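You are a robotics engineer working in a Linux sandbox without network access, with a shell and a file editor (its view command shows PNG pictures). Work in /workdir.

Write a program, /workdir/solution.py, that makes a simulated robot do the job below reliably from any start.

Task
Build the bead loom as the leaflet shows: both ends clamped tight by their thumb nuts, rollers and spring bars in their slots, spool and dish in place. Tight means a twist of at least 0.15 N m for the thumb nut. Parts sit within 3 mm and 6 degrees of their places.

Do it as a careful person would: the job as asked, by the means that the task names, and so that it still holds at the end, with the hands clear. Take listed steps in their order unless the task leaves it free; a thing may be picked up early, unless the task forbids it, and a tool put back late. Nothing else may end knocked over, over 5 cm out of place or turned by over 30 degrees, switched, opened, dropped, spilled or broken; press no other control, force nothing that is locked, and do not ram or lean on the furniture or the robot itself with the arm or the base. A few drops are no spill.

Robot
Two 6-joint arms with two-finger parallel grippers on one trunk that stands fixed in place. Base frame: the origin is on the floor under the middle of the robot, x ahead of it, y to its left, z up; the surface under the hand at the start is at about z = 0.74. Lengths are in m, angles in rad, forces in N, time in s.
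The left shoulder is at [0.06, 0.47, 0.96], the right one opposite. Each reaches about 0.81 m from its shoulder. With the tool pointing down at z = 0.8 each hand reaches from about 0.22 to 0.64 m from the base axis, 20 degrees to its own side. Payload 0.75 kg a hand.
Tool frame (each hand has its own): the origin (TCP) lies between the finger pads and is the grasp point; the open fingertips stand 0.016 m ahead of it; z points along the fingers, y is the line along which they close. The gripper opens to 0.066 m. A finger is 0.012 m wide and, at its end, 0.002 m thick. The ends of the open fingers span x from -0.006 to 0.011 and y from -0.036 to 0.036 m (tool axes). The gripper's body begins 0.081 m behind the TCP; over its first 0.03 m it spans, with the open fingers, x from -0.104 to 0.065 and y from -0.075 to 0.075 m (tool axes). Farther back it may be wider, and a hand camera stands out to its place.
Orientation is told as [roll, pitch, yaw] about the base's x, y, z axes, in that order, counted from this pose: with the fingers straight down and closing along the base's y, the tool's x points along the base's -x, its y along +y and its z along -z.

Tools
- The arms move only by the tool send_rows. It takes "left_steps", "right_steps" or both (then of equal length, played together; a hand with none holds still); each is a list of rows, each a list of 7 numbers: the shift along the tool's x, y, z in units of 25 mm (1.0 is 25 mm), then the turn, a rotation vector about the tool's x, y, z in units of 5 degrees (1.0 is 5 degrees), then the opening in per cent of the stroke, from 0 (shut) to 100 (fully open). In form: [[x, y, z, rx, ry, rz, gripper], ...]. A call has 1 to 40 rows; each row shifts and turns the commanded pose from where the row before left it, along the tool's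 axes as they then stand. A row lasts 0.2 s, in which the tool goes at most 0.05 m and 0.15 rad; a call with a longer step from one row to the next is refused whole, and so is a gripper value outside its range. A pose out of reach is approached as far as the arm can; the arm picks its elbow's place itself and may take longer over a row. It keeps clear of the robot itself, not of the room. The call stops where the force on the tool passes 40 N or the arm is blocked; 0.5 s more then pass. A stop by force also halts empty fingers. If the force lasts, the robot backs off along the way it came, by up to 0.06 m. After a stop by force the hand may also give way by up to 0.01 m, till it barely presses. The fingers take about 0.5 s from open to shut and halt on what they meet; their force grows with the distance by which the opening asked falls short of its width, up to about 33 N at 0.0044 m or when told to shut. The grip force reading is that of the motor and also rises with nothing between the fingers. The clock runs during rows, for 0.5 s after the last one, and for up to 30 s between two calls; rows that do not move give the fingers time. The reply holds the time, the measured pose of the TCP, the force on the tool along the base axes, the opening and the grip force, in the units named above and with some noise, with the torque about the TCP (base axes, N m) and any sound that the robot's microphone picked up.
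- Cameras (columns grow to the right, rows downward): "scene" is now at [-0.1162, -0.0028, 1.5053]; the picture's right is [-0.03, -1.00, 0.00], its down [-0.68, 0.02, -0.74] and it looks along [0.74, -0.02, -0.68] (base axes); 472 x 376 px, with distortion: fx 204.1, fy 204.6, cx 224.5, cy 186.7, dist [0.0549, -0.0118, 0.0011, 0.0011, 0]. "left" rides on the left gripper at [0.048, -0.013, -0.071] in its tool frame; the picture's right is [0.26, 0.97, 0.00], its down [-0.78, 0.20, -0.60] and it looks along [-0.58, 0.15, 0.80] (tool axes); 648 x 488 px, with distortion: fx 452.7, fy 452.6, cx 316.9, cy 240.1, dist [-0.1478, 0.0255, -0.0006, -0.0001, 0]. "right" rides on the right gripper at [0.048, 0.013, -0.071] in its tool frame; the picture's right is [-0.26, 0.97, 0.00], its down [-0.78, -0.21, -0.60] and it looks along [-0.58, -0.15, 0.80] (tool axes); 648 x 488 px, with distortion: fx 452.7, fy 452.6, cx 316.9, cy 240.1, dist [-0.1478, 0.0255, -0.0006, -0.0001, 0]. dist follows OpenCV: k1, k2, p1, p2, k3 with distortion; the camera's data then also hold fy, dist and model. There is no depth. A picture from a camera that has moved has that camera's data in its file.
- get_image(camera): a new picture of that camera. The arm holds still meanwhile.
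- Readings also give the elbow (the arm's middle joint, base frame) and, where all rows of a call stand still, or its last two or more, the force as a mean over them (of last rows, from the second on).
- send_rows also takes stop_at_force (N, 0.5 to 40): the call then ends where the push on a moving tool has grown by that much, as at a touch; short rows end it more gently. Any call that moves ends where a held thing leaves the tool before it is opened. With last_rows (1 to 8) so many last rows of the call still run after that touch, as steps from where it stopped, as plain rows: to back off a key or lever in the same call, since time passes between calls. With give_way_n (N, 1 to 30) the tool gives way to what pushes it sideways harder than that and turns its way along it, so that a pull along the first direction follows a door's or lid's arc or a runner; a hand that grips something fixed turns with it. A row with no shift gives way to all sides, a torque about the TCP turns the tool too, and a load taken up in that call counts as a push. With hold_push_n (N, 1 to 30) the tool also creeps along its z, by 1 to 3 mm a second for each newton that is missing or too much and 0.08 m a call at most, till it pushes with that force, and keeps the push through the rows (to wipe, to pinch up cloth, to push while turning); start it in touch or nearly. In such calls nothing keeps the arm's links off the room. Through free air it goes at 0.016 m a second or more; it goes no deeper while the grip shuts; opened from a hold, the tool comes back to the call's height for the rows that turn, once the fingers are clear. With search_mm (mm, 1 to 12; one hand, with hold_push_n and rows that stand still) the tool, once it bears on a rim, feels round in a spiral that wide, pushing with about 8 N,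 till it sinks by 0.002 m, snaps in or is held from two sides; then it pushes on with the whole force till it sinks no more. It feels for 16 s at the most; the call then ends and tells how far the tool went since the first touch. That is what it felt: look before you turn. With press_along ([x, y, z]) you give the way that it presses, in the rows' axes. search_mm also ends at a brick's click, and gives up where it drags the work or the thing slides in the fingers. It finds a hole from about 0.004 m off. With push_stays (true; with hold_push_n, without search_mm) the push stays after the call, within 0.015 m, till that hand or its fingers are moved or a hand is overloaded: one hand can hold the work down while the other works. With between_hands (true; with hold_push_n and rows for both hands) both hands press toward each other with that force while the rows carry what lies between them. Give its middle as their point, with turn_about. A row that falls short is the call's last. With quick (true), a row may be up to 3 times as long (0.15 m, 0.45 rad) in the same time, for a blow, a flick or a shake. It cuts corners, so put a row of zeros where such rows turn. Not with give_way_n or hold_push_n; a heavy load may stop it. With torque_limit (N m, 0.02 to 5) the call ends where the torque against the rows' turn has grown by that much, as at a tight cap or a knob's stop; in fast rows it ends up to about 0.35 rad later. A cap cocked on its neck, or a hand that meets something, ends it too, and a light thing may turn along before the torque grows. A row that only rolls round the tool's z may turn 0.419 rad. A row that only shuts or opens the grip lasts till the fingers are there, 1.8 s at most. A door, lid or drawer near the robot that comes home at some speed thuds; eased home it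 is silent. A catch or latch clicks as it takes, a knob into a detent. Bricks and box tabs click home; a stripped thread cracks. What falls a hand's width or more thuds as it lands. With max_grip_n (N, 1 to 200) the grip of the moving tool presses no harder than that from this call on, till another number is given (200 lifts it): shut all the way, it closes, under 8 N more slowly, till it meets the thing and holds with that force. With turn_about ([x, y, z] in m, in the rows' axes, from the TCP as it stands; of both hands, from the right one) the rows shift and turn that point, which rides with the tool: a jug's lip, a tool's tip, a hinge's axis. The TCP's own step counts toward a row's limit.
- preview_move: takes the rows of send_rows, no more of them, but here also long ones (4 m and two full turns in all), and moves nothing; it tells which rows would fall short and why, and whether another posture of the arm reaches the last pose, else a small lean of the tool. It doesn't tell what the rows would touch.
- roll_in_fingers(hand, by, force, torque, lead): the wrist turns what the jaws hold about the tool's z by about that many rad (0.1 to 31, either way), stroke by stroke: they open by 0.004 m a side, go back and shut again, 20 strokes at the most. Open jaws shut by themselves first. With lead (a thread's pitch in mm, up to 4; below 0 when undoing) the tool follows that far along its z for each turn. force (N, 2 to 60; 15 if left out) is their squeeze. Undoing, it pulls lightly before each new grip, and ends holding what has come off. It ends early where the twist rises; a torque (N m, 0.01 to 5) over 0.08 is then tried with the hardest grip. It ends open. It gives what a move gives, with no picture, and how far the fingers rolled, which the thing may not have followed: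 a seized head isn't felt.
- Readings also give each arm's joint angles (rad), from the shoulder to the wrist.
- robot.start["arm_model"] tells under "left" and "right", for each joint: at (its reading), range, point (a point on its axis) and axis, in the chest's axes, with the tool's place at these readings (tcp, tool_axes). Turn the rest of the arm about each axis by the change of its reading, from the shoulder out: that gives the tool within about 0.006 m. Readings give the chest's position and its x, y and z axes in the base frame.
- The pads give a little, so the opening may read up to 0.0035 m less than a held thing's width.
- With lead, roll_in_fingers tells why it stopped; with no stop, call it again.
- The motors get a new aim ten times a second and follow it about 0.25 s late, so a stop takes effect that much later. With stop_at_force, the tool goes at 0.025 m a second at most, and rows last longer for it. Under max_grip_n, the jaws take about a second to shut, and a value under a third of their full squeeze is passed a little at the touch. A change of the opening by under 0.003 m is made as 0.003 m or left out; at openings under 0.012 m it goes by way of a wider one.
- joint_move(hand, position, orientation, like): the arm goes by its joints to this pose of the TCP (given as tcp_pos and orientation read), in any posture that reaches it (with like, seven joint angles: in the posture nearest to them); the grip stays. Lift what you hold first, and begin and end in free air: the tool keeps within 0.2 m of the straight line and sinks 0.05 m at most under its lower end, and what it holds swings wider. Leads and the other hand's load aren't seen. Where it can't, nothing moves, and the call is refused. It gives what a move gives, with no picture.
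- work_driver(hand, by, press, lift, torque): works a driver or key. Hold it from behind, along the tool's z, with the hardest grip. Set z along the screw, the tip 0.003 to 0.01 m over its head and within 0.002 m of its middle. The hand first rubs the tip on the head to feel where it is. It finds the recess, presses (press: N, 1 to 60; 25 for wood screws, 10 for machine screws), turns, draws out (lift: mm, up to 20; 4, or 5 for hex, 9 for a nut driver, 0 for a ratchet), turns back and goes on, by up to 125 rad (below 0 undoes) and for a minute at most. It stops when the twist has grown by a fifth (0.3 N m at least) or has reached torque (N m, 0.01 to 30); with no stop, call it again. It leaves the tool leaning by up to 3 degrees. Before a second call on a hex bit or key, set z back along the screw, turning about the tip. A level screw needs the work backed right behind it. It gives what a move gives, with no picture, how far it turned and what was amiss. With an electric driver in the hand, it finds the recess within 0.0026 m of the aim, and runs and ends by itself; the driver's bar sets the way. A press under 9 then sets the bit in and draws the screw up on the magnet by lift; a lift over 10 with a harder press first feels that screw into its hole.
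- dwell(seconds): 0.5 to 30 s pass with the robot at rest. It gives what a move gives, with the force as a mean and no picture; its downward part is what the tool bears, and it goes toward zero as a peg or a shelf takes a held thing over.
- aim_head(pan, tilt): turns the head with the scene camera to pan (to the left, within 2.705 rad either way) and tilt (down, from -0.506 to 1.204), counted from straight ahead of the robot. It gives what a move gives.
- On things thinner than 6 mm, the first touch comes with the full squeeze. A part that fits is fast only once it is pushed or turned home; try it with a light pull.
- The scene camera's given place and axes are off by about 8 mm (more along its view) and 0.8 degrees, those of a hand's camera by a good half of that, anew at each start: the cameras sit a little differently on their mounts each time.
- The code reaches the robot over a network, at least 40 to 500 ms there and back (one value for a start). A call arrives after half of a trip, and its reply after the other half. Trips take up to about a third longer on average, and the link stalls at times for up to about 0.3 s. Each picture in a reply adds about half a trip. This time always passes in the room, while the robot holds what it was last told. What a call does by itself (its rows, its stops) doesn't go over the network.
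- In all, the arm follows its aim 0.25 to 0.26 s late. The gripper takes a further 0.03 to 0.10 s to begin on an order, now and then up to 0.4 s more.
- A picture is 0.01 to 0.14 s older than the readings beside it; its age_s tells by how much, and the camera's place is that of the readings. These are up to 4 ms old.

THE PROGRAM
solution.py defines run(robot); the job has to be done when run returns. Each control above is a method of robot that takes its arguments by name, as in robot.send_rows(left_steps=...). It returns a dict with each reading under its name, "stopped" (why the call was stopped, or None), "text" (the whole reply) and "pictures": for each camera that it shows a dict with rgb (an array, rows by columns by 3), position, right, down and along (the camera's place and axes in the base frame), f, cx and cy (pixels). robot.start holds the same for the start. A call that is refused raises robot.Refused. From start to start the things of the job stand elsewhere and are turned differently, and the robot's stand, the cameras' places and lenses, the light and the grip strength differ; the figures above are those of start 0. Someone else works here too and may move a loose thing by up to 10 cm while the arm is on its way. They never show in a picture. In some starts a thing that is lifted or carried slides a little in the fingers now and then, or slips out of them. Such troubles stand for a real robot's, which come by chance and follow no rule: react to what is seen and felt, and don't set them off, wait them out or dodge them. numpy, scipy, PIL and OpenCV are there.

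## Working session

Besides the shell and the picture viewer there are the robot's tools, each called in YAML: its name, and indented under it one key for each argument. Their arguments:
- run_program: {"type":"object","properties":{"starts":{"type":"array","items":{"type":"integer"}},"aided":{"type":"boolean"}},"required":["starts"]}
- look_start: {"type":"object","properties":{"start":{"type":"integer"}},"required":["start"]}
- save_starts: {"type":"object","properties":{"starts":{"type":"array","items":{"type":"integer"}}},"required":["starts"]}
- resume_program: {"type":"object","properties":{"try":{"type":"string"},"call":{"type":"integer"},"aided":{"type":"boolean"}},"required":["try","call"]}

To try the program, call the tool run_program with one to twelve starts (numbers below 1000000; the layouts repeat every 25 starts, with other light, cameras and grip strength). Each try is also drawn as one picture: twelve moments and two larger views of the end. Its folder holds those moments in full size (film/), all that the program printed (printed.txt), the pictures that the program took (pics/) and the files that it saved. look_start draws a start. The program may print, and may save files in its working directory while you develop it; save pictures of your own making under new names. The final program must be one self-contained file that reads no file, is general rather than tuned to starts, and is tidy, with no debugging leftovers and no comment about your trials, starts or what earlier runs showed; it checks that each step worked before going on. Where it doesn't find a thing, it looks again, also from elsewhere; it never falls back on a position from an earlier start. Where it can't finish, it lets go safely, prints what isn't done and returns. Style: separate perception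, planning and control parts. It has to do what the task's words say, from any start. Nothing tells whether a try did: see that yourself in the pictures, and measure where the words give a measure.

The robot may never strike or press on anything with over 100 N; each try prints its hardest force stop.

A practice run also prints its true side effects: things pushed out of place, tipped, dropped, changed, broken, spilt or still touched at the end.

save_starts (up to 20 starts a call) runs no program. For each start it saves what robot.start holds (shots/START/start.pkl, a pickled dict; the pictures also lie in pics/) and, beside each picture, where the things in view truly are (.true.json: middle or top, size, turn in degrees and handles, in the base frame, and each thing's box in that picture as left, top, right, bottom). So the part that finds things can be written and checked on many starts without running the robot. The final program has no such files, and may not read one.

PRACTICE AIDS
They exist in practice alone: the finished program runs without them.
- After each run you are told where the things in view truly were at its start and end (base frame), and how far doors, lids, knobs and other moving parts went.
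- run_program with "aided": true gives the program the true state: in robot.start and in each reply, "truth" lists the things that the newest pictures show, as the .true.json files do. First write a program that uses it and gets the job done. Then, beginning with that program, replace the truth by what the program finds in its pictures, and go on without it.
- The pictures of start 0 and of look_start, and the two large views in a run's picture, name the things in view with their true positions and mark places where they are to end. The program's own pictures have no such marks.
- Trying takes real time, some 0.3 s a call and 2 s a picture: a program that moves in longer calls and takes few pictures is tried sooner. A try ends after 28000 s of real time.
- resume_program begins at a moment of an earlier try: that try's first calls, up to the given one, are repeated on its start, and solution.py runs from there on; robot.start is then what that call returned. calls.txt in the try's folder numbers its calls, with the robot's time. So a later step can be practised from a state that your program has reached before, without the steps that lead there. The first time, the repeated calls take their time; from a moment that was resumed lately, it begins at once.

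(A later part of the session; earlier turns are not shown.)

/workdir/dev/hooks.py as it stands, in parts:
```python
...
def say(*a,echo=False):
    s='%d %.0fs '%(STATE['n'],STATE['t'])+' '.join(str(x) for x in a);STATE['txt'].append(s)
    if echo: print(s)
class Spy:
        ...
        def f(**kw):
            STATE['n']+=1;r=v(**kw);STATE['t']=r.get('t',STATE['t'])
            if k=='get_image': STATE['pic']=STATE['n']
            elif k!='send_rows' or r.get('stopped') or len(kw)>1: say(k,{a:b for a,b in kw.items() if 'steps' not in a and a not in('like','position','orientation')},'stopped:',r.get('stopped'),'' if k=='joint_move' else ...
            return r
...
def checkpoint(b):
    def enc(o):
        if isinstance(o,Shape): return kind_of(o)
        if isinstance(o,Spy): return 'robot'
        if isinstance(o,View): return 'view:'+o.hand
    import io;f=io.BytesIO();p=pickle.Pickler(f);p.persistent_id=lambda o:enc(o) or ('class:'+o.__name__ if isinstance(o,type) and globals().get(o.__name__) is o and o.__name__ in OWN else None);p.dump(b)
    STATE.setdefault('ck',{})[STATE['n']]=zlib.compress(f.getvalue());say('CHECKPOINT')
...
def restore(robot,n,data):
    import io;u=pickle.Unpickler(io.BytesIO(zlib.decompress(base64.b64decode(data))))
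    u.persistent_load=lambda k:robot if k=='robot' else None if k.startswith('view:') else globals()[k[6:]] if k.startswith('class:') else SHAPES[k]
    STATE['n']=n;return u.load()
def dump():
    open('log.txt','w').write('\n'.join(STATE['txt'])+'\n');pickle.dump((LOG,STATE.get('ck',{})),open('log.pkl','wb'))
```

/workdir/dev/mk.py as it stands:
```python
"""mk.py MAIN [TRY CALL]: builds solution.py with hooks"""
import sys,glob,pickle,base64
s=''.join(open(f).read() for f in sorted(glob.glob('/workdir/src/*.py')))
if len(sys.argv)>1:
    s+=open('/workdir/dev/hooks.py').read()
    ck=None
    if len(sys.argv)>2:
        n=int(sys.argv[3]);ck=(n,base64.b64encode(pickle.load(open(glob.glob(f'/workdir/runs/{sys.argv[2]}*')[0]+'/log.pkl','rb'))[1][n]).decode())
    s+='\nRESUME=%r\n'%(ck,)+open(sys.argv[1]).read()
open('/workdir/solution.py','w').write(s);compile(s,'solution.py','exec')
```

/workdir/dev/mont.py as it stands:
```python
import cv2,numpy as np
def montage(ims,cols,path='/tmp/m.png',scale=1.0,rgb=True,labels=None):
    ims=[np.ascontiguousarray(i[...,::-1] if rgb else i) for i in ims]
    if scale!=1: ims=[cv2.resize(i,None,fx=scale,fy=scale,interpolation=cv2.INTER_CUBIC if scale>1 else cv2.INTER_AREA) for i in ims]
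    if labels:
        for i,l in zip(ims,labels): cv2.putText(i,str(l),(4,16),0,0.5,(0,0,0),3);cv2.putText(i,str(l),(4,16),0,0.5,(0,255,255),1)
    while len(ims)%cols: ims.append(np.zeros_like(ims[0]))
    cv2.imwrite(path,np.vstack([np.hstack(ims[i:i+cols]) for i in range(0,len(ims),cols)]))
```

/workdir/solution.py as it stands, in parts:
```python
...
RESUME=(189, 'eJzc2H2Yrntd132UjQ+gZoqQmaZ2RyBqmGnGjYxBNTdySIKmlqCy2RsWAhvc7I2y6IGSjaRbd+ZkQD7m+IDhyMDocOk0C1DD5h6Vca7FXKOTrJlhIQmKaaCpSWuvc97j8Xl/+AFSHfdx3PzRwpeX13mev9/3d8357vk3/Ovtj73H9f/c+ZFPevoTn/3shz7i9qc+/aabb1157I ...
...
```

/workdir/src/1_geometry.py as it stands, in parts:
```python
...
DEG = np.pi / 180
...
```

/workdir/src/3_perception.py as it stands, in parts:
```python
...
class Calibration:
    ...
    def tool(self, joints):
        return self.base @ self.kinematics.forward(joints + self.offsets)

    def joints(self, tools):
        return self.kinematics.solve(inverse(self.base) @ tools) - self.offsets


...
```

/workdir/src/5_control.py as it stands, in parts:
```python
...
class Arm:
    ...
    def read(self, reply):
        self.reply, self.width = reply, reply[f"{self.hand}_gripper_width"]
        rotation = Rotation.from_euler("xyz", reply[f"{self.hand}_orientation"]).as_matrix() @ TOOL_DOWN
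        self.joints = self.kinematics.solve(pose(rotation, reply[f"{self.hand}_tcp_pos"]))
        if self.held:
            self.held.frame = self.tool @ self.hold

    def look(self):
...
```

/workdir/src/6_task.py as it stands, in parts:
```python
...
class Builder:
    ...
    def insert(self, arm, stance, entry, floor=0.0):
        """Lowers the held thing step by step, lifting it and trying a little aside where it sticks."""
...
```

View /workdir/start0/pics/000_scene.png

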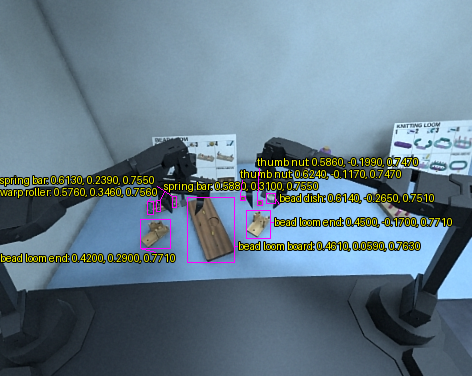

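View /workdir/runs/015_start2/film.png

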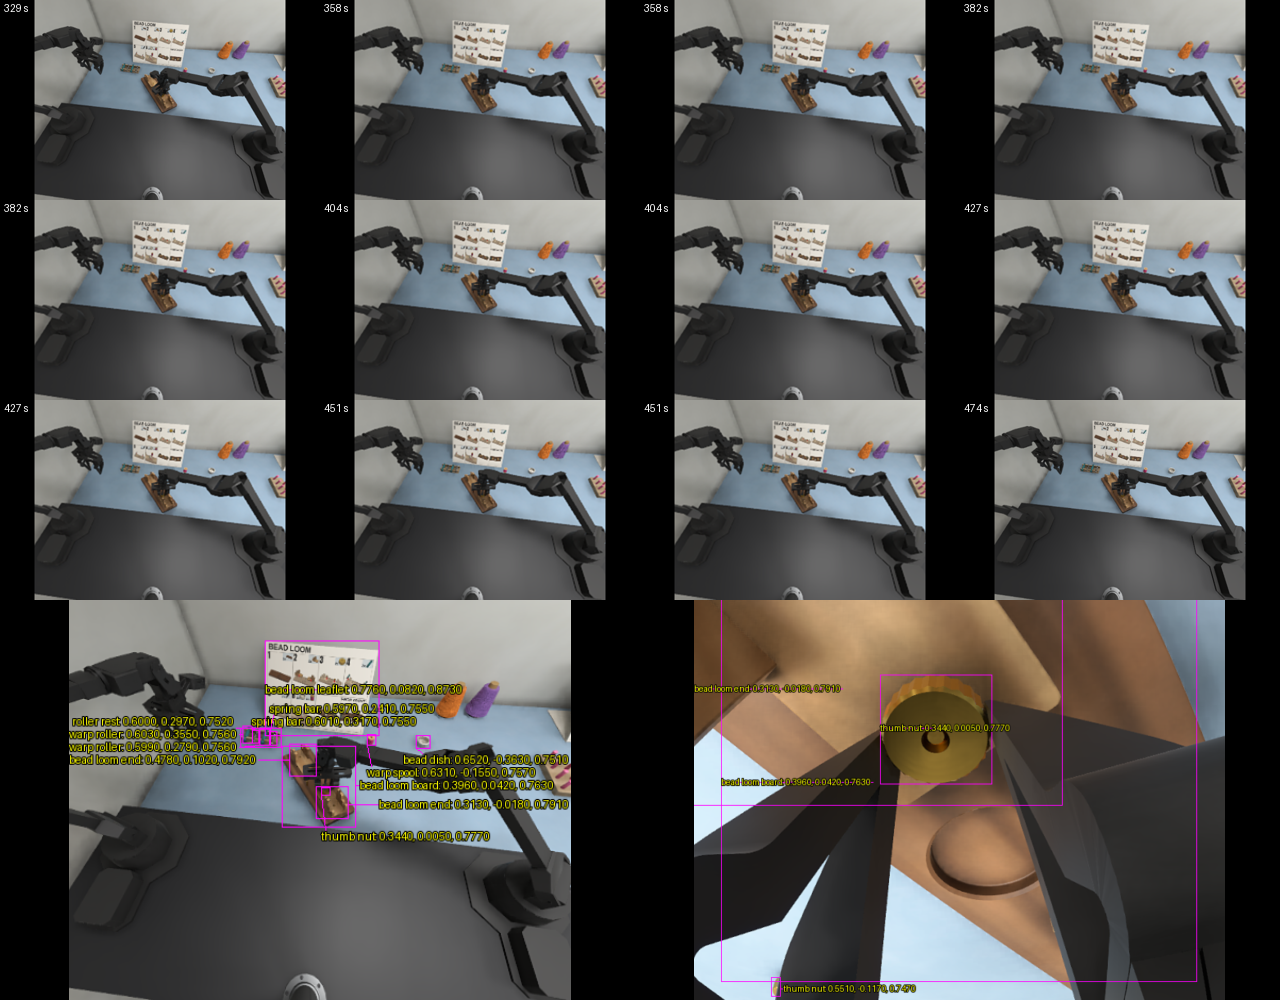

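```bash
cd /workdir; ls runs/015_start2/pics | tail; tail -3 runs/015_start2/log.txt; cat runs/014_start2/printed.txt | cut -c1-600; cat dev/layouts.py; ls shots | wc -l; ls pics
```

```text
233_right.json
233_right.png
239_right.json
239_right.png
244_right.json
244_right.png
250_right.json
250_right.png
253_right.json
253_right.png
206 462s None [348.1    2.97 788.78] lag 7.1 [0.13, -0.04, 0.07] [1.4, -0.1, 4.3] 0.0254 10.4
207 473s None [349.69   2.77 789.68] lag 11.8 [0.01, 0.03, 0.09] [-0.3, -3.4, 2.4] 0.0254 10.0
208 473s CHECKPOINT
190 360s t: 359.5
left_tcp_pos: [0.3173, 0.3868, 0.9976]
left_orientation: [0.044, 0.0, -0.354]
left_ft_force: [-0.6, 0.5, -0.1]
left_mean force: [0.28, 0.06, 0.26]
left_moment: [0.06, 0.09, 0.0]
left_gripper_width: 0.0659
left_gripper_force: 0.1
left_joint angles: [0.346, -0.267, 0.0, 2.066, -0.044, 1.342, 0.0]
left_elbow: [0.0392, 0.4771, 1.2648]
right_tcp_pos: [0.3575, -0.0049, 0.7957]
right_orientation: [-0.014, 0.046, -1.857]
right_ft_force: [0.6, 2.3, -0.2]
right_mean force: [1.54, 2.05, 0.05]
right_moment: [-0.08, 0.08, -0.04]
right_gripper_width: 0.0008
right_gripper_force: 0.1
right_joint angles: [0.993, 0.864, 0.0, 1.1, 0.03, 1.14, 2.836]
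right_elbow: [0.2059, -0.2471, 1.1102]
chest position: [0.0, 0.0001, 0.9601]
chest axes: [[1.0, 0.0, 0.0], [0.0, 1.0, 0.0], [0.0, 0.0, 1.0]]
head pan, tilt: [0.122, 0.997]
fingers rolled: 1.71
strokes: 2
stopped: the grip shut on nothing [('stopped', 'the grip shut on nothing'), ('t', 359.5), ('fingers rolled', 1.71), ('strokes', 2), ('pictures', {})] [358.53 -10.94 793.64] [0.99 1.06 0.9  0.03 1.14 2.84] 0.0008
import json,glob,numpy as np
def layout(s):
    out=[]
    for f in glob.glob(f'shots/{s}/pics/000_*.true.json'):
        for t in json.load(open(f))['things']:
            if not any(o['name']==t['name'] and np.allclose(o['centre'],t['centre'],atol=.004) for o in out): out.append(t)
    return out
25
```

```bash
cd /workdir; cat > dev/m4.py <<'E'
def run(robot):
    robot=Spy(robot)
    try:
        b=restore(robot,*RESUME);arm=b.arms[1]
        op=100*.031/.066;A=.42
        def roll(a,g,n): return [[0,0,0,0,0,float(a/n/(5*DEG)),g]]*n
        q0=arm.joints[5]
        for grip,lim in [(12,.12)]*3+[(20,.2)]*4+[(200,.25)]*4+[(200,.4)]*2:
            r=robot.send_rows(right_steps=[[0]*6+[op]]+roll(q0-2*A-arm.joints[5],op,3)+[[0]*6+[0]],max_grip_n=grip);arm.read(r);q=arm.joints[5];m0=r['right_moment']
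            r=robot.send_rows(right_steps=roll(2*A,0,8),torque_limit=lim);arm.read(r)
            say(grip,lim,r['stopped'],arm.tool[:3,3]*1e3,'turned %.3f'%(arm.joints[5]-q),m0[2],r['right_moment'],r['right_ft_force'],arm.width,r['right_gripper_force'],[k for k in r if 'sound' in k and r[k]],echo=True)
        print(r['text'])
        arm.look();checkpoint(b)
    except Exception: say(traceback.format_exc()[-700:],echo=True)
    dump()
E
python dev/mk.py dev/m4.py 015 208
```

```text
(no output)
```

resume_program:
  try: "015_start2"
  call: 208

```text
start 2: the program ran to its end; ended at 549 s after 27 calls; force stops 0; side effects: loom nut is still touched; picture: runs/016_start2/film.png
truly, at the start (base frame, m): bead loom board middle [0.452, 0.047, 0.763], turned -22.0 degrees; bead loom end middle [0.375, 0.254, 0.771], turned -34.0 degrees; warp roller middle [0.603, 0.355, 0.756], turned -93.0 degrees; spring bar middle [0.601, 0.317, 0.755], turned -93.0 degrees; bead loom end middle [0.419, -0.149, 0.771], turned 3.0 degrees; warp roller middle [0.599, 0.279, 0.756], turned -93.0 degrees; spring bar middle [0.597, 0.241, 0.755], turned -93.0 degrees; bead dish middle [0.652, -0.363, 0.751], turned -71.0 degrees; warp spool middle [0.631, -0.155, 0.757], turned -97.0 degrees; thumb nut middle [0.551, -0.117, 0.747], turned -84.0 degrees; thumb nut middle [0.584, -0.278, 0.747], turned -128.0 degrees; roller rest middle [0.6, 0.297, 0.752], turned -93.0 degrees; bead loom leaflet middle [0.776, 0.082, 0.873], turned -92.0 degrees
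truly, at the end (base frame, m): bead loom board middle [0.394, 0.038, 0.763], turned 34.0 degrees; bead loom end middle [0.309, -0.019, 0.791], turned -147.0 degrees; warp roller middle [0.603, 0.355, 0.756], turned -93.0 degrees; spring bar middle [0.601, 0.317, 0.755], turned -93.0 degrees; bead loom end middle [0.479, 0.095, 0.792], turned 34.0 degrees; warp roller middle [0.599, 0.279, 0.756], turned -93.0 degrees; spring bar middle [0.597, 0.241, 0.755], turned -93.0 degrees; bead dish middle [0.652, -0.363, 0.751], turned -71.0 degrees; warp spool middle [0.631, -0.155, 0.757], turned -97.0 degrees; thumb nut middle [0.341, 0.003, 0.777], turned -129.0 degrees; roller rest middle [0.6, 0.297, 0.752], turned -93.0 degrees; bead loom leaflet middle [0.776, 0.082, 0.873], turned -92.0 degrees
 0.12 None [348.79   2.15 786.89] turned 0.818 -0.07 [-0.35, 0.16, 0.12] [4.5, 5.7, 4.5] 0.0254 10.4 []
216 500s 20 0.2 None [348.59   2.15 787.19] turned 0.809 -0.05 [-0.26, 0.09, 0.24] [1.6, 0.9, 1.9] 0.025 18.8 []
218 506s 20 0.2 None [349.86   1.96 786.98] turned 0.803 -0.05 [-0.02, -0.16, 0.23] [0.8, 0.1, 1.0] 0.025 17.7 []
220 513s 20 0.2 None [349.48   1.76 787.5 ] turned 0.799 -0.09 [-0.21, 0.06, 0.23] [1.0, -1.8, 1.4] 0.025 19.9 []
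222 519s 20 0.2 None [349.77   1.86 787.09] turned 0.798 -0.18 [-0.34, 0.2, 0.19] [6.8, 7.3, 4.8] 0.025 16.8 []
224 523s 200 0.25 stopped in row 3 (right hand): the torque grew by the amount asked; the commanded pose is now the measured one [346.81   3.57 788.27] turned 0.105 -0.05 [-0.15, 0.11, -0.35] [1.8, 4.4, 0.3] 0.0246 33.0 []
226 527s 200 0.25 stopped in row 4 (right hand): the torque grew by the amount asked; the commanded pose is now the measured one [347.82   3.78 788.39] turned 0.256 -0.21 [-0.03, 0.02, -0.29] [1.1, 2.8, 1.1] 0.025 33.0 []
228 531s 200 0.25 stopped in row 4 (right hand): the torque grew by the amount asked; the commanded pose is now the measured one [348.71   3.29 788.51] turned 0.249 -0.19 [-0.05, -0.02, -0.3] [1.4, 2.3, 0.3] 0.0246 33.4 []
230 535s 200 0.25 stopped in row 3 (right hand): the torque grew by the amount asked; the commanded pose is now the measured one [348.83   3.2  788.93] turned 0.148 -0.05 [0.01, 0.04, -0.32] [1.8, 2.6, 0.6] 0.0246 32.7 []
232 542s 200 0.4 None [352.7    1.   788.68] turned 0.805 -0.06 [-0.29, 0.24, 0.25] [5.6, 7.9, 4.0] 0.0246 33.0 []
234 548s 200 0.4 None [352.29   1.6  789.85] turned 0.820 -0.04 [0.0, 0.03, 0.05] [3.7, 4.2, 2.4] 0.0234 32.3 []
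t: 547.9
left_tcp_pos: [0.3174, 0.387, 0.9981]
left_orientation: [0.044, -0.001, -0.352]
left_ft_force: [0.8, -0.7, -0.1]
left_moment: [0.01, -0.01, -0.01]
left_gripper_width: 0.0659
left_gripper_force: 0.1
left_joint angles: [0.344, -0.269, 0.0, 2.066, -0.045, 1.342, 0.002]
left_elbow: [0.0391, 0.4781, 1.265]
right_tcp_pos: [0.3511, 0.0076, 0.792]
right_orientation: [0.046, -0.007, 0.162]
right_ft_force: [3.7, 4.2, 2.4]
right_moment: [0.0, 0.03, 0.05]
right_gripper_width: 0.0234
right_gripper_force: 32.3
right_joint angles: [1.014, 0.901, 0.0, 1.04, 0.026, 1.162, 0.841]
right_elbow: [0.2038, -0.2389, 1.1]
right joints allow a turn about the tool's z of: [2.094, -3.84]
chest position: [0.0, 0.0001, 0.9601]
chest axes: [[1.0, 0.0, 0.0001], [0.0, 1.0, 0.0001], [-0.0001, -0.0001, 1.0]]
head pan, tilt: [0.122, 0.997]
```

```bash
cd /workdir; cat runs/016*/printed.txt | head -3; cat > /tmp/a.py <<'E'
import sys;sys.path.insert(0,'/workdir/dev')
from lib import *
fs=sorted(glob.glob('runs/015*/pics/*right.png'))[-5:]+sorted(glob.glob('runs/016*/pics/*right.png'))[-1:]
montage([cv2.imread(f)[...,::-1] for f in fs],3,labels=[f[5:8]+f[-14:] for f in fs])
E
python /tmp/a.py
```

```text
210 481s 12 0.12 None [347.91   2.26 787.5 ] turned 0.823 -0.01 [0.0, -0.12, 0.13] [-3.4, -7.7, 0.3] 0.0254 10.1 []
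212 487s 12 0.12 None [348.69   2.37 786.9 ] turned 0.816 -0.04 [-0.07, 0.08, 0.13] [3.0, 3.0, 1.1] 0.0254 9.9 []
214 493s 12 0.12 None [348.79   2.15 786.89] turned 0.818 -0.07 [-0.35, 0.16, 0.12] [4.5, 5.7, 4.5] 0.0254 10.4 []
```

View /tmp/m.png

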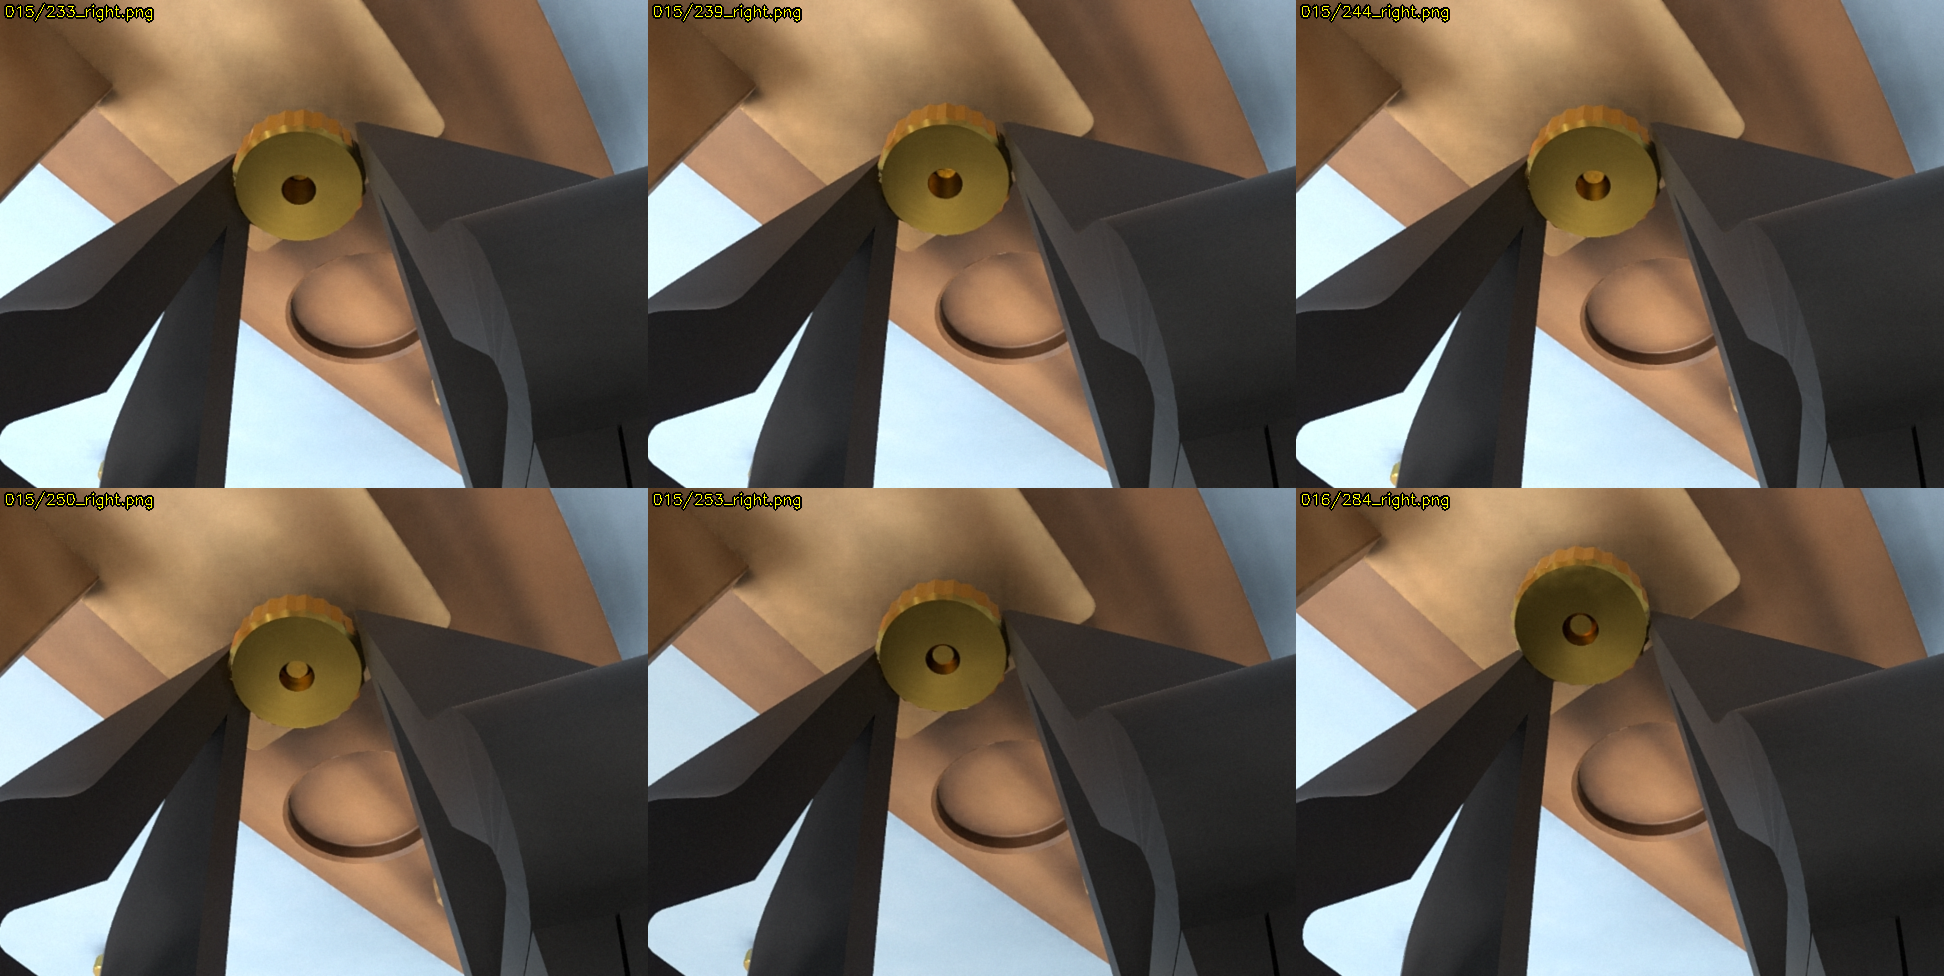

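```bash
cd /workdir; cut -c1-150 runs/013*/log.txt | head -130
```

```text
113 0s CARRY_OUT right end[ 418.2 -153.3  740. ]->end[280. 135. 740.] cost 3.0 lean 24
113 0s TAKE right end[ 418.2 -153.3  740. ] 
114 208s   go l [ 321.21  379.57 1001.32] err [ 1.21 -0.43  1.32 -0.11 -0.34 -0.23] F [6.3, -2.0, 0.5] w65.9
115 211s   go r [ 338.51 -154.07  856.6 ] err [-1.29  2.26 -1.34  0.25 -0.11 -0.11] F [-2.6, -4.1, 2.6] w65.9
116 211s   fit 116 end  m0.88 e0.88 p0.87 s0.94 [-0.27  1.11  0.24  0.02  0.06 -0.01]
117 213s   go r [ 403.91 -153.21  838.07] err [ 0.05 -0.23  0.76  0.33  0.22 -0.03] F [-4.2, -4.1, 2.5] w65.9
118 214s   go r [ 408.79 -152.94  821.29] err [-1.97 -0.33 -0.48  0.08  0.16  0.6 ] F [-4.3, -4.9, 2.7] w65.9
119 215s   go r [ 411.08 -151.51  821.2 ] err [ 0.32  1.09 -0.57  0.25 -0.08  0.33] F [-4.2, -5.9, 1.4] w65.9
120 217s   go r [ 427.79 -149.97  786.2 ] err [ 0.83  1.74  0.87  0.14 -0.24 -0.11] F [-4.1, -4.5, 4.0] w65.9
121 218s   go r [ 428.32 -149.69  780.63] err [-0.27  1.93 -1.04 -0.29  0.03 -0.12] F [-4.4, -5.2, 3.2] w65.9
122 219s   go r [ 427.55 -153.2   779.5 ] err [-1.04 -1.58 -2.17 -0.14  0.29  0.07] F [5.9, 6.6, -5.2] w65.9
123 220s   go r [ 431.08 -151.46  783.43] err [ 2.49  0.16  1.76  0.04 -0.24 -0.44] F [-0.1, -0.1, -5.7] w65.9
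124 222s   grip 0.0 -> 56.9 33.5 [ 431.67 -151.05  784.32]
124 222s LIFT right end[ 418.  -152.2  740.2]
125 224s   go r [ 432.   -150.98  815.08] err [ 0.33  0.07  0.76 -0.06 -0.06 -0.11] F [2.1, 1.3, -6.6] w56.9
125 224s BRING right end[280. 135. 740.]
126 229s   go r [286.19 149.08 815.56] err [-0.69  2.17  1.5  -0.02 -0.03 -0.01] F [-1.2, -5.3, 1.0] w56.9
127 231s   go r [285.34 147.48 797.27] err [-1.54  0.58  1.2   0.21 -0.08  0.24] F [-0.2, 0.9, 2.1] w56.9
128 231s   fit 128 end held m0.71 e0.71 p0.89 s0.85 [ 0.27  0.17 -1.32 -0.21  0.5  -0.24]
128 231s INSERT right  
129 233s   go r [286.12 146.73 784.73] err [-1.1  -0.44 -3.37 -0.39  0.21  0.1 ] F [1.0, 2.6, 2.1] w56.9
130 234s   go r [286.66 146.04 784.23] err [-0.56 -1.13 -3.86 -0.14  0.07  0.13] F [5.0, 14.6, -6.1] w56.9
131 236s   go r [287.91 148.59 785.71] err [ 0.68  1.42  5.62  0.6  -0.27 -0.08] F [-1.8, -4.5, 1.3] w56.9
132 238s   go r [287.88 146.39 789.56] err [ 0.65 -0.78 -0.16  0.01 -0.15 -0.28] F [4.4, 15.3, -4.9] w56.9
133 240s   go r [286.81 147.96 784.98] err [-0.41  0.79  4.43  0.37 -0.06  0.39] F [-4.9, -11.9, 1.8] w56.9
134 241s   go r [288.41 147.98 790.42] err [ 1.14  1.36  1.44 -0.06 -0.12  0.16] F [3.2, 8.7, -5.8] w56.9
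135 243s   go r [287.66 145.24 784.06] err [ 0.39 -1.38  2.64 -0.19 -0.02 -0.15] F [-3.9, -13.6, 3.8] w56.9
136 244s   go r [288.07 146.86 784.05] err [ 0.8   0.23  3.96 -0.04 -0.12 -0.15] F [-5.2, -14.4, 4.6] w56.9
136 244s RELEASE right end[280.9 134.7 741. ]
138 247s   grip 66.0 -> 65.9 0.1 [288.09 146.96 784.06]
139 249s   go r [279.37 127.94 836.78] err [ 2.9   0.26  3.26  0.11  0.17 -0.09] F [6.0, 15.7, -3.0] w65.9
139 249s CHECKPOINT
139 249s CARRY_OUT left end[280.9 134.9 741.1]->end[473.9 105.4 761.5] cost 0.0 lean 0
139 249s TAKE left end[280.9 134.9 741.1] 
140 254s   go r [ 322.34 -379.41 1004.95] err [ 2.34  0.59  4.95  0.34 -1.09  0.19] F [6.5, 3.3, 0.7] w65.9
141 259s   go l [283.09 164.69 880.64] err [-1.11 -2.32 -0.21 -0.29 -0.12 -0.09] F [-3.0, 5.5, 1.4] w65.9
142 259s   fit 142 end  m0.89 e0.89 p0.78 s0.87 [ 0.47 -0.7   0.39 -0.17  0.05  0.27]
143 261s   go l [286.7  138.41 845.33] err [ 1.05 -3.19  1.22 -0.14  0.03  0.11] F [-4.2, 4.9, 2.3] w65.9
144 262s   go l [286.5  138.93 827.74] err [ 0.86 -2.66  0.63 -0.02 -0.02 -0.2 ] F [-0.1, -1.2, 3.2] w65.9
145 263s   go l [285.84 140.63 825.45] err [ 0.2  -0.97 -1.66 -0.06  0.12 -0.29] F [3.6, -5.2, -2.7] w65.9
146 264s   go l [285.28 142.42 826.02] err [-0.37  0.82 -1.09  0.39  0.19 -0.01] F [4.0, -6.6, -4.7] w65.9
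147 266s   go l [286.44 141.81 783.97] err [ 0.79  0.21 -1.42  0.46  0.2   0.19] F [0.9, -1.3, 2.0] w65.9
148 267s   go l [286.67 141.99 780.88] err [ 1.02  0.39 -0.51 -0.1  -0.2   0.21] F [-0.1, -0.5, 2.9] w65.9
149 268s   go l [285.55 142.88 780.08] err [-0.1   1.28 -1.31  0.12 -0.07  0.05] F [0.8, -2.0, 0.9] w65.9
150 269s   go l [286.84 139.22 782.82] err [ 1.2  -2.38  1.43 -0.14  0.21 -0.6 ] F [-3.7, 5.4, 1.7] w65.9
151 271s   grip 0.0 -> 56.9 32.8 [287.14 138.63 783.01]
151 271s LIFT left end[281.3 134.2 740.4]
152 273s   go l [287.23 138.32 810.37] err [ 0.09 -0.31 -2.64  0.22  0.13  0.27] F [-0.3, -0.2, -6.4] w56.9
152 273s BRING left end[473.9 105.4 761.5]
153 277s   go l [429.11 183.72 869.51] err [-0.26 -0.92  3.86 -0.26 -0.32  0.46] F [-1.3, 0.2, 1.0] w56.9
154 277s   fit 154 end held m0.72 e0.72 p0.92 s0.83 [ 0.21  0.18 -0.37 -0.27  0.31 -0.45]
154 277s   fit 154 board  m0.90 e0.93 p0.66 s0.44 [ 1.96 -2.2   0.51  0.05  0.18 -1.96]
155 280s   go l [482.95 104.63 852.61] err [-0.65  0.24 -2.31  0.23  0.18  0.07] F [-8.2, 9.6, -0.9] w56.9
156 281s   go l [482.9  103.97 836.62] err [-0.7  -0.43 -0.3   0.1   0.08  0.11] F [1.1, -0.8, 2.2] w56.9
157 281s   fit 157 end held m0.71 e0.71 p0.94 s0.83 [-0.02 -0.01 -0.02 -0.   -0.05 -0.02]
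157 281s INSERT left  
158 283s   go l [482.62 104.47 829.63] err [-0.97  0.1  -0.27  0.06  0.23  0.05] F [1.3, -1.0, 1.4] w56.9
159 284s   go l [483.55 104.19 820.92] err [-0.04 -0.18  0.29  0.13  0.12 -0.03] F [1.6, -0.8, 1.3] w56.9
160 286s   go l [483.49 104.52 811.93] err [-0.1   0.15  0.01  0.04  0.05 -0.09] F [1.4, -0.2, 2.1] w56.9
161 287s   go l [483.72 104.45 802.62] err [ 0.13  0.08 -0.31  0.07 -0.09 -0.15] F [2.0, -1.1, 4.2] w56.9
162 288s   go l [483.72 104.45 802.62] err [ 0.13  0.08  2.92  0.07 -0.09 -0.15] F [-2.6, 2.7, 7.9] w56.9
162 288s RELEASE left end[478.2 100.7 760.4]
164 290s   grip 66.0 -> 65.9 0.0 [481.71 106.44 798.81]
165 292s   go l [480.41 106.82 860.18] err [-1.92  0.83  1.03 -0.03  0.01 -0.03] F [2.9, -2.2, -4.8] w65.9
165 292s CHECKPOINT
165 292s TAKE right nut[ 580.8 -282.7  739.7] 
166 298s   go l [318.12 380.74 998.03] err [-1.88  0.74 -1.97 -0.12 -0.04 -0.22] F [5.4, -2.6, 0.4] w65.9
167 301s   go r [ 567.16 -291.31  809.93] err [-1.82 -0.74  3.37 -0.13  0.54  0.15] F [-9.6, -3.0, 1.9] w65.9
168 301s   fit 168 nut  m0.76 e0.76 p0.68 s1.00 [ 1.75 -0.65 -1.95 -0.07  0.41  0.01]
169 303s   go r [ 585.71 -282.5   794.42] err [ 1.27  0.17  1.87  0.13 -0.11  0.16] F [-12.0, -5.6, 1.4] w37.8
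170 304s   go r [ 584.63 -281.35  776.56] err [ 0.19  1.33  1.02 -0.09  0.22 -0.26] F [-1.0, -0.3, 3.0] w37.8
171 305s   go r [ 584.03 -282.54  774.4 ] err [-0.41  0.13 -1.15 -0.3   0.16  0.27] F [15.0, 5.1, -5.0] w37.8
172 307s   go r [ 584.26 -283.6   766.78] err [-0.18 -0.92  1.23  0.04 -0.38  0.23] F [1.5, 0.9, 3.8] w37.8
173 308s   go r [ 584.78 -283.72  760.6 ] err [ 0.34 -1.05 -0.95 -0.06 -0.11  0.22] F [-12.2, -3.8, 1.9] w37.8
174 309s   go r [ 585.36 -283.11  760.97] err [ 0.92 -0.44 -0.58  0.16 -0.22  0.11] F [-11.9, -3.8, 1.3] w37.8
175 310s   go r [ 585.58 -283.52  760.9 ] err [ 1.14 -0.84 -0.65 -0.04 -0.19 -0.52] F [-0.9, -0.8, 2.7] w37.8
176 311s   grip 0.0 -> 25.0 33.0 [ 585.2  -282.82  760.81]
176 311s LIFT right nut[ 582.6 -283.4  738.1]
177 313s   go r [ 586.94 -281.99  791.85] err [ 1.74  0.83  1.04  0.03 -0.24 -0.22] F [5.7, 2.9, -4.8] w25.0
177 313s BRING right nut[342.6   4.5 770.1]
178 317s   go r [340.07   8.31 846.63] err [-4.35  1.87  1.17  0.16 -0.13  0.38] F [0.3, 1.4, -4.4] w25.0
179 317s   fit 179 nut held m0.69 e0.69 p0.83 s0.99 [-0.11 -0.36  0.08  0.34  1.48 -0.01]
179 317s   fit 179 board  m0.75 e0.85 p0.98 s0.30 [ 0.49 -0.1  -0.21  0.2   0.03  0.03]
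180 320s   go r [344.63   7.75 835.53] err [ 0.35  1.78  0.64  0.02 -0.05 -0.09] F [8.4, 14.2, -2.7] w25.0
181 321s   go r [342.85   4.39 813.68] err [-1.43 -1.58 -3.21  0.03 -0.02  0.09] F [0.2, 0.6, 2.2] w25.0
182 321s   fit 182 nut held m0.68 e0.68 p0.88 s0.99 [ 0.04 -0.01  0.03  0.12  0.17 -0.  ]
182 321s CHECKPOINT
183 323s   go r [343.47   5.36 807.1 ] err [-0.81 -0.56 -2.82 -0.41  0.1   0.09] F [-5.5, -10.0, 0.4] w25.0
184 324s   go r [344.74   6.19 809.08] err [ 0.46  0.26 -0.84 -0.05 -0.1   0.04] F [1.9, 2.1, -6.0] w25.0
185 325s   go r [344.83   6.   809.88] err [ 0.55  0.07  3.66  0.12 -0.27 -0.06] F [8.5, 13.2, -3.3] w25.0
185 325s height 14.0 17.656666826246116
186 327s   go r [344.66   4.73 801.86] err [ 0.38 -1.19 -1.36  0.36 -0.   -0.  ] F [0.5, 1.3, 3.4] w25.0
186 327s height 11.0 9.637406217094636
187 328s   go r [344.67   5.23 801.35] err [ 0.39 -0.69  1.14  0.36 -0.   -0.  ] F [-5.9, -8.7, 4.1] w25.0
187 328s height 8.0 9.135018710326847
188 330s   go r [344.39   5.4  796.67] err [ 0.1  -0.52 -0.54  0.12  0.08  0.05] F [-6.1, -9.2, 2.7] w25.0
188 330s height 5.0 4.455201844044687
189 331s   go r [344.39   5.5  796.57] err [ 0.11 -0.42  2.36  0.04  0.16  0.04] F [-8.2, -13.5, 6.6] w25.0
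189 331s height 2.0 4.3551579038614285
189 331s CHECKPOINT
```

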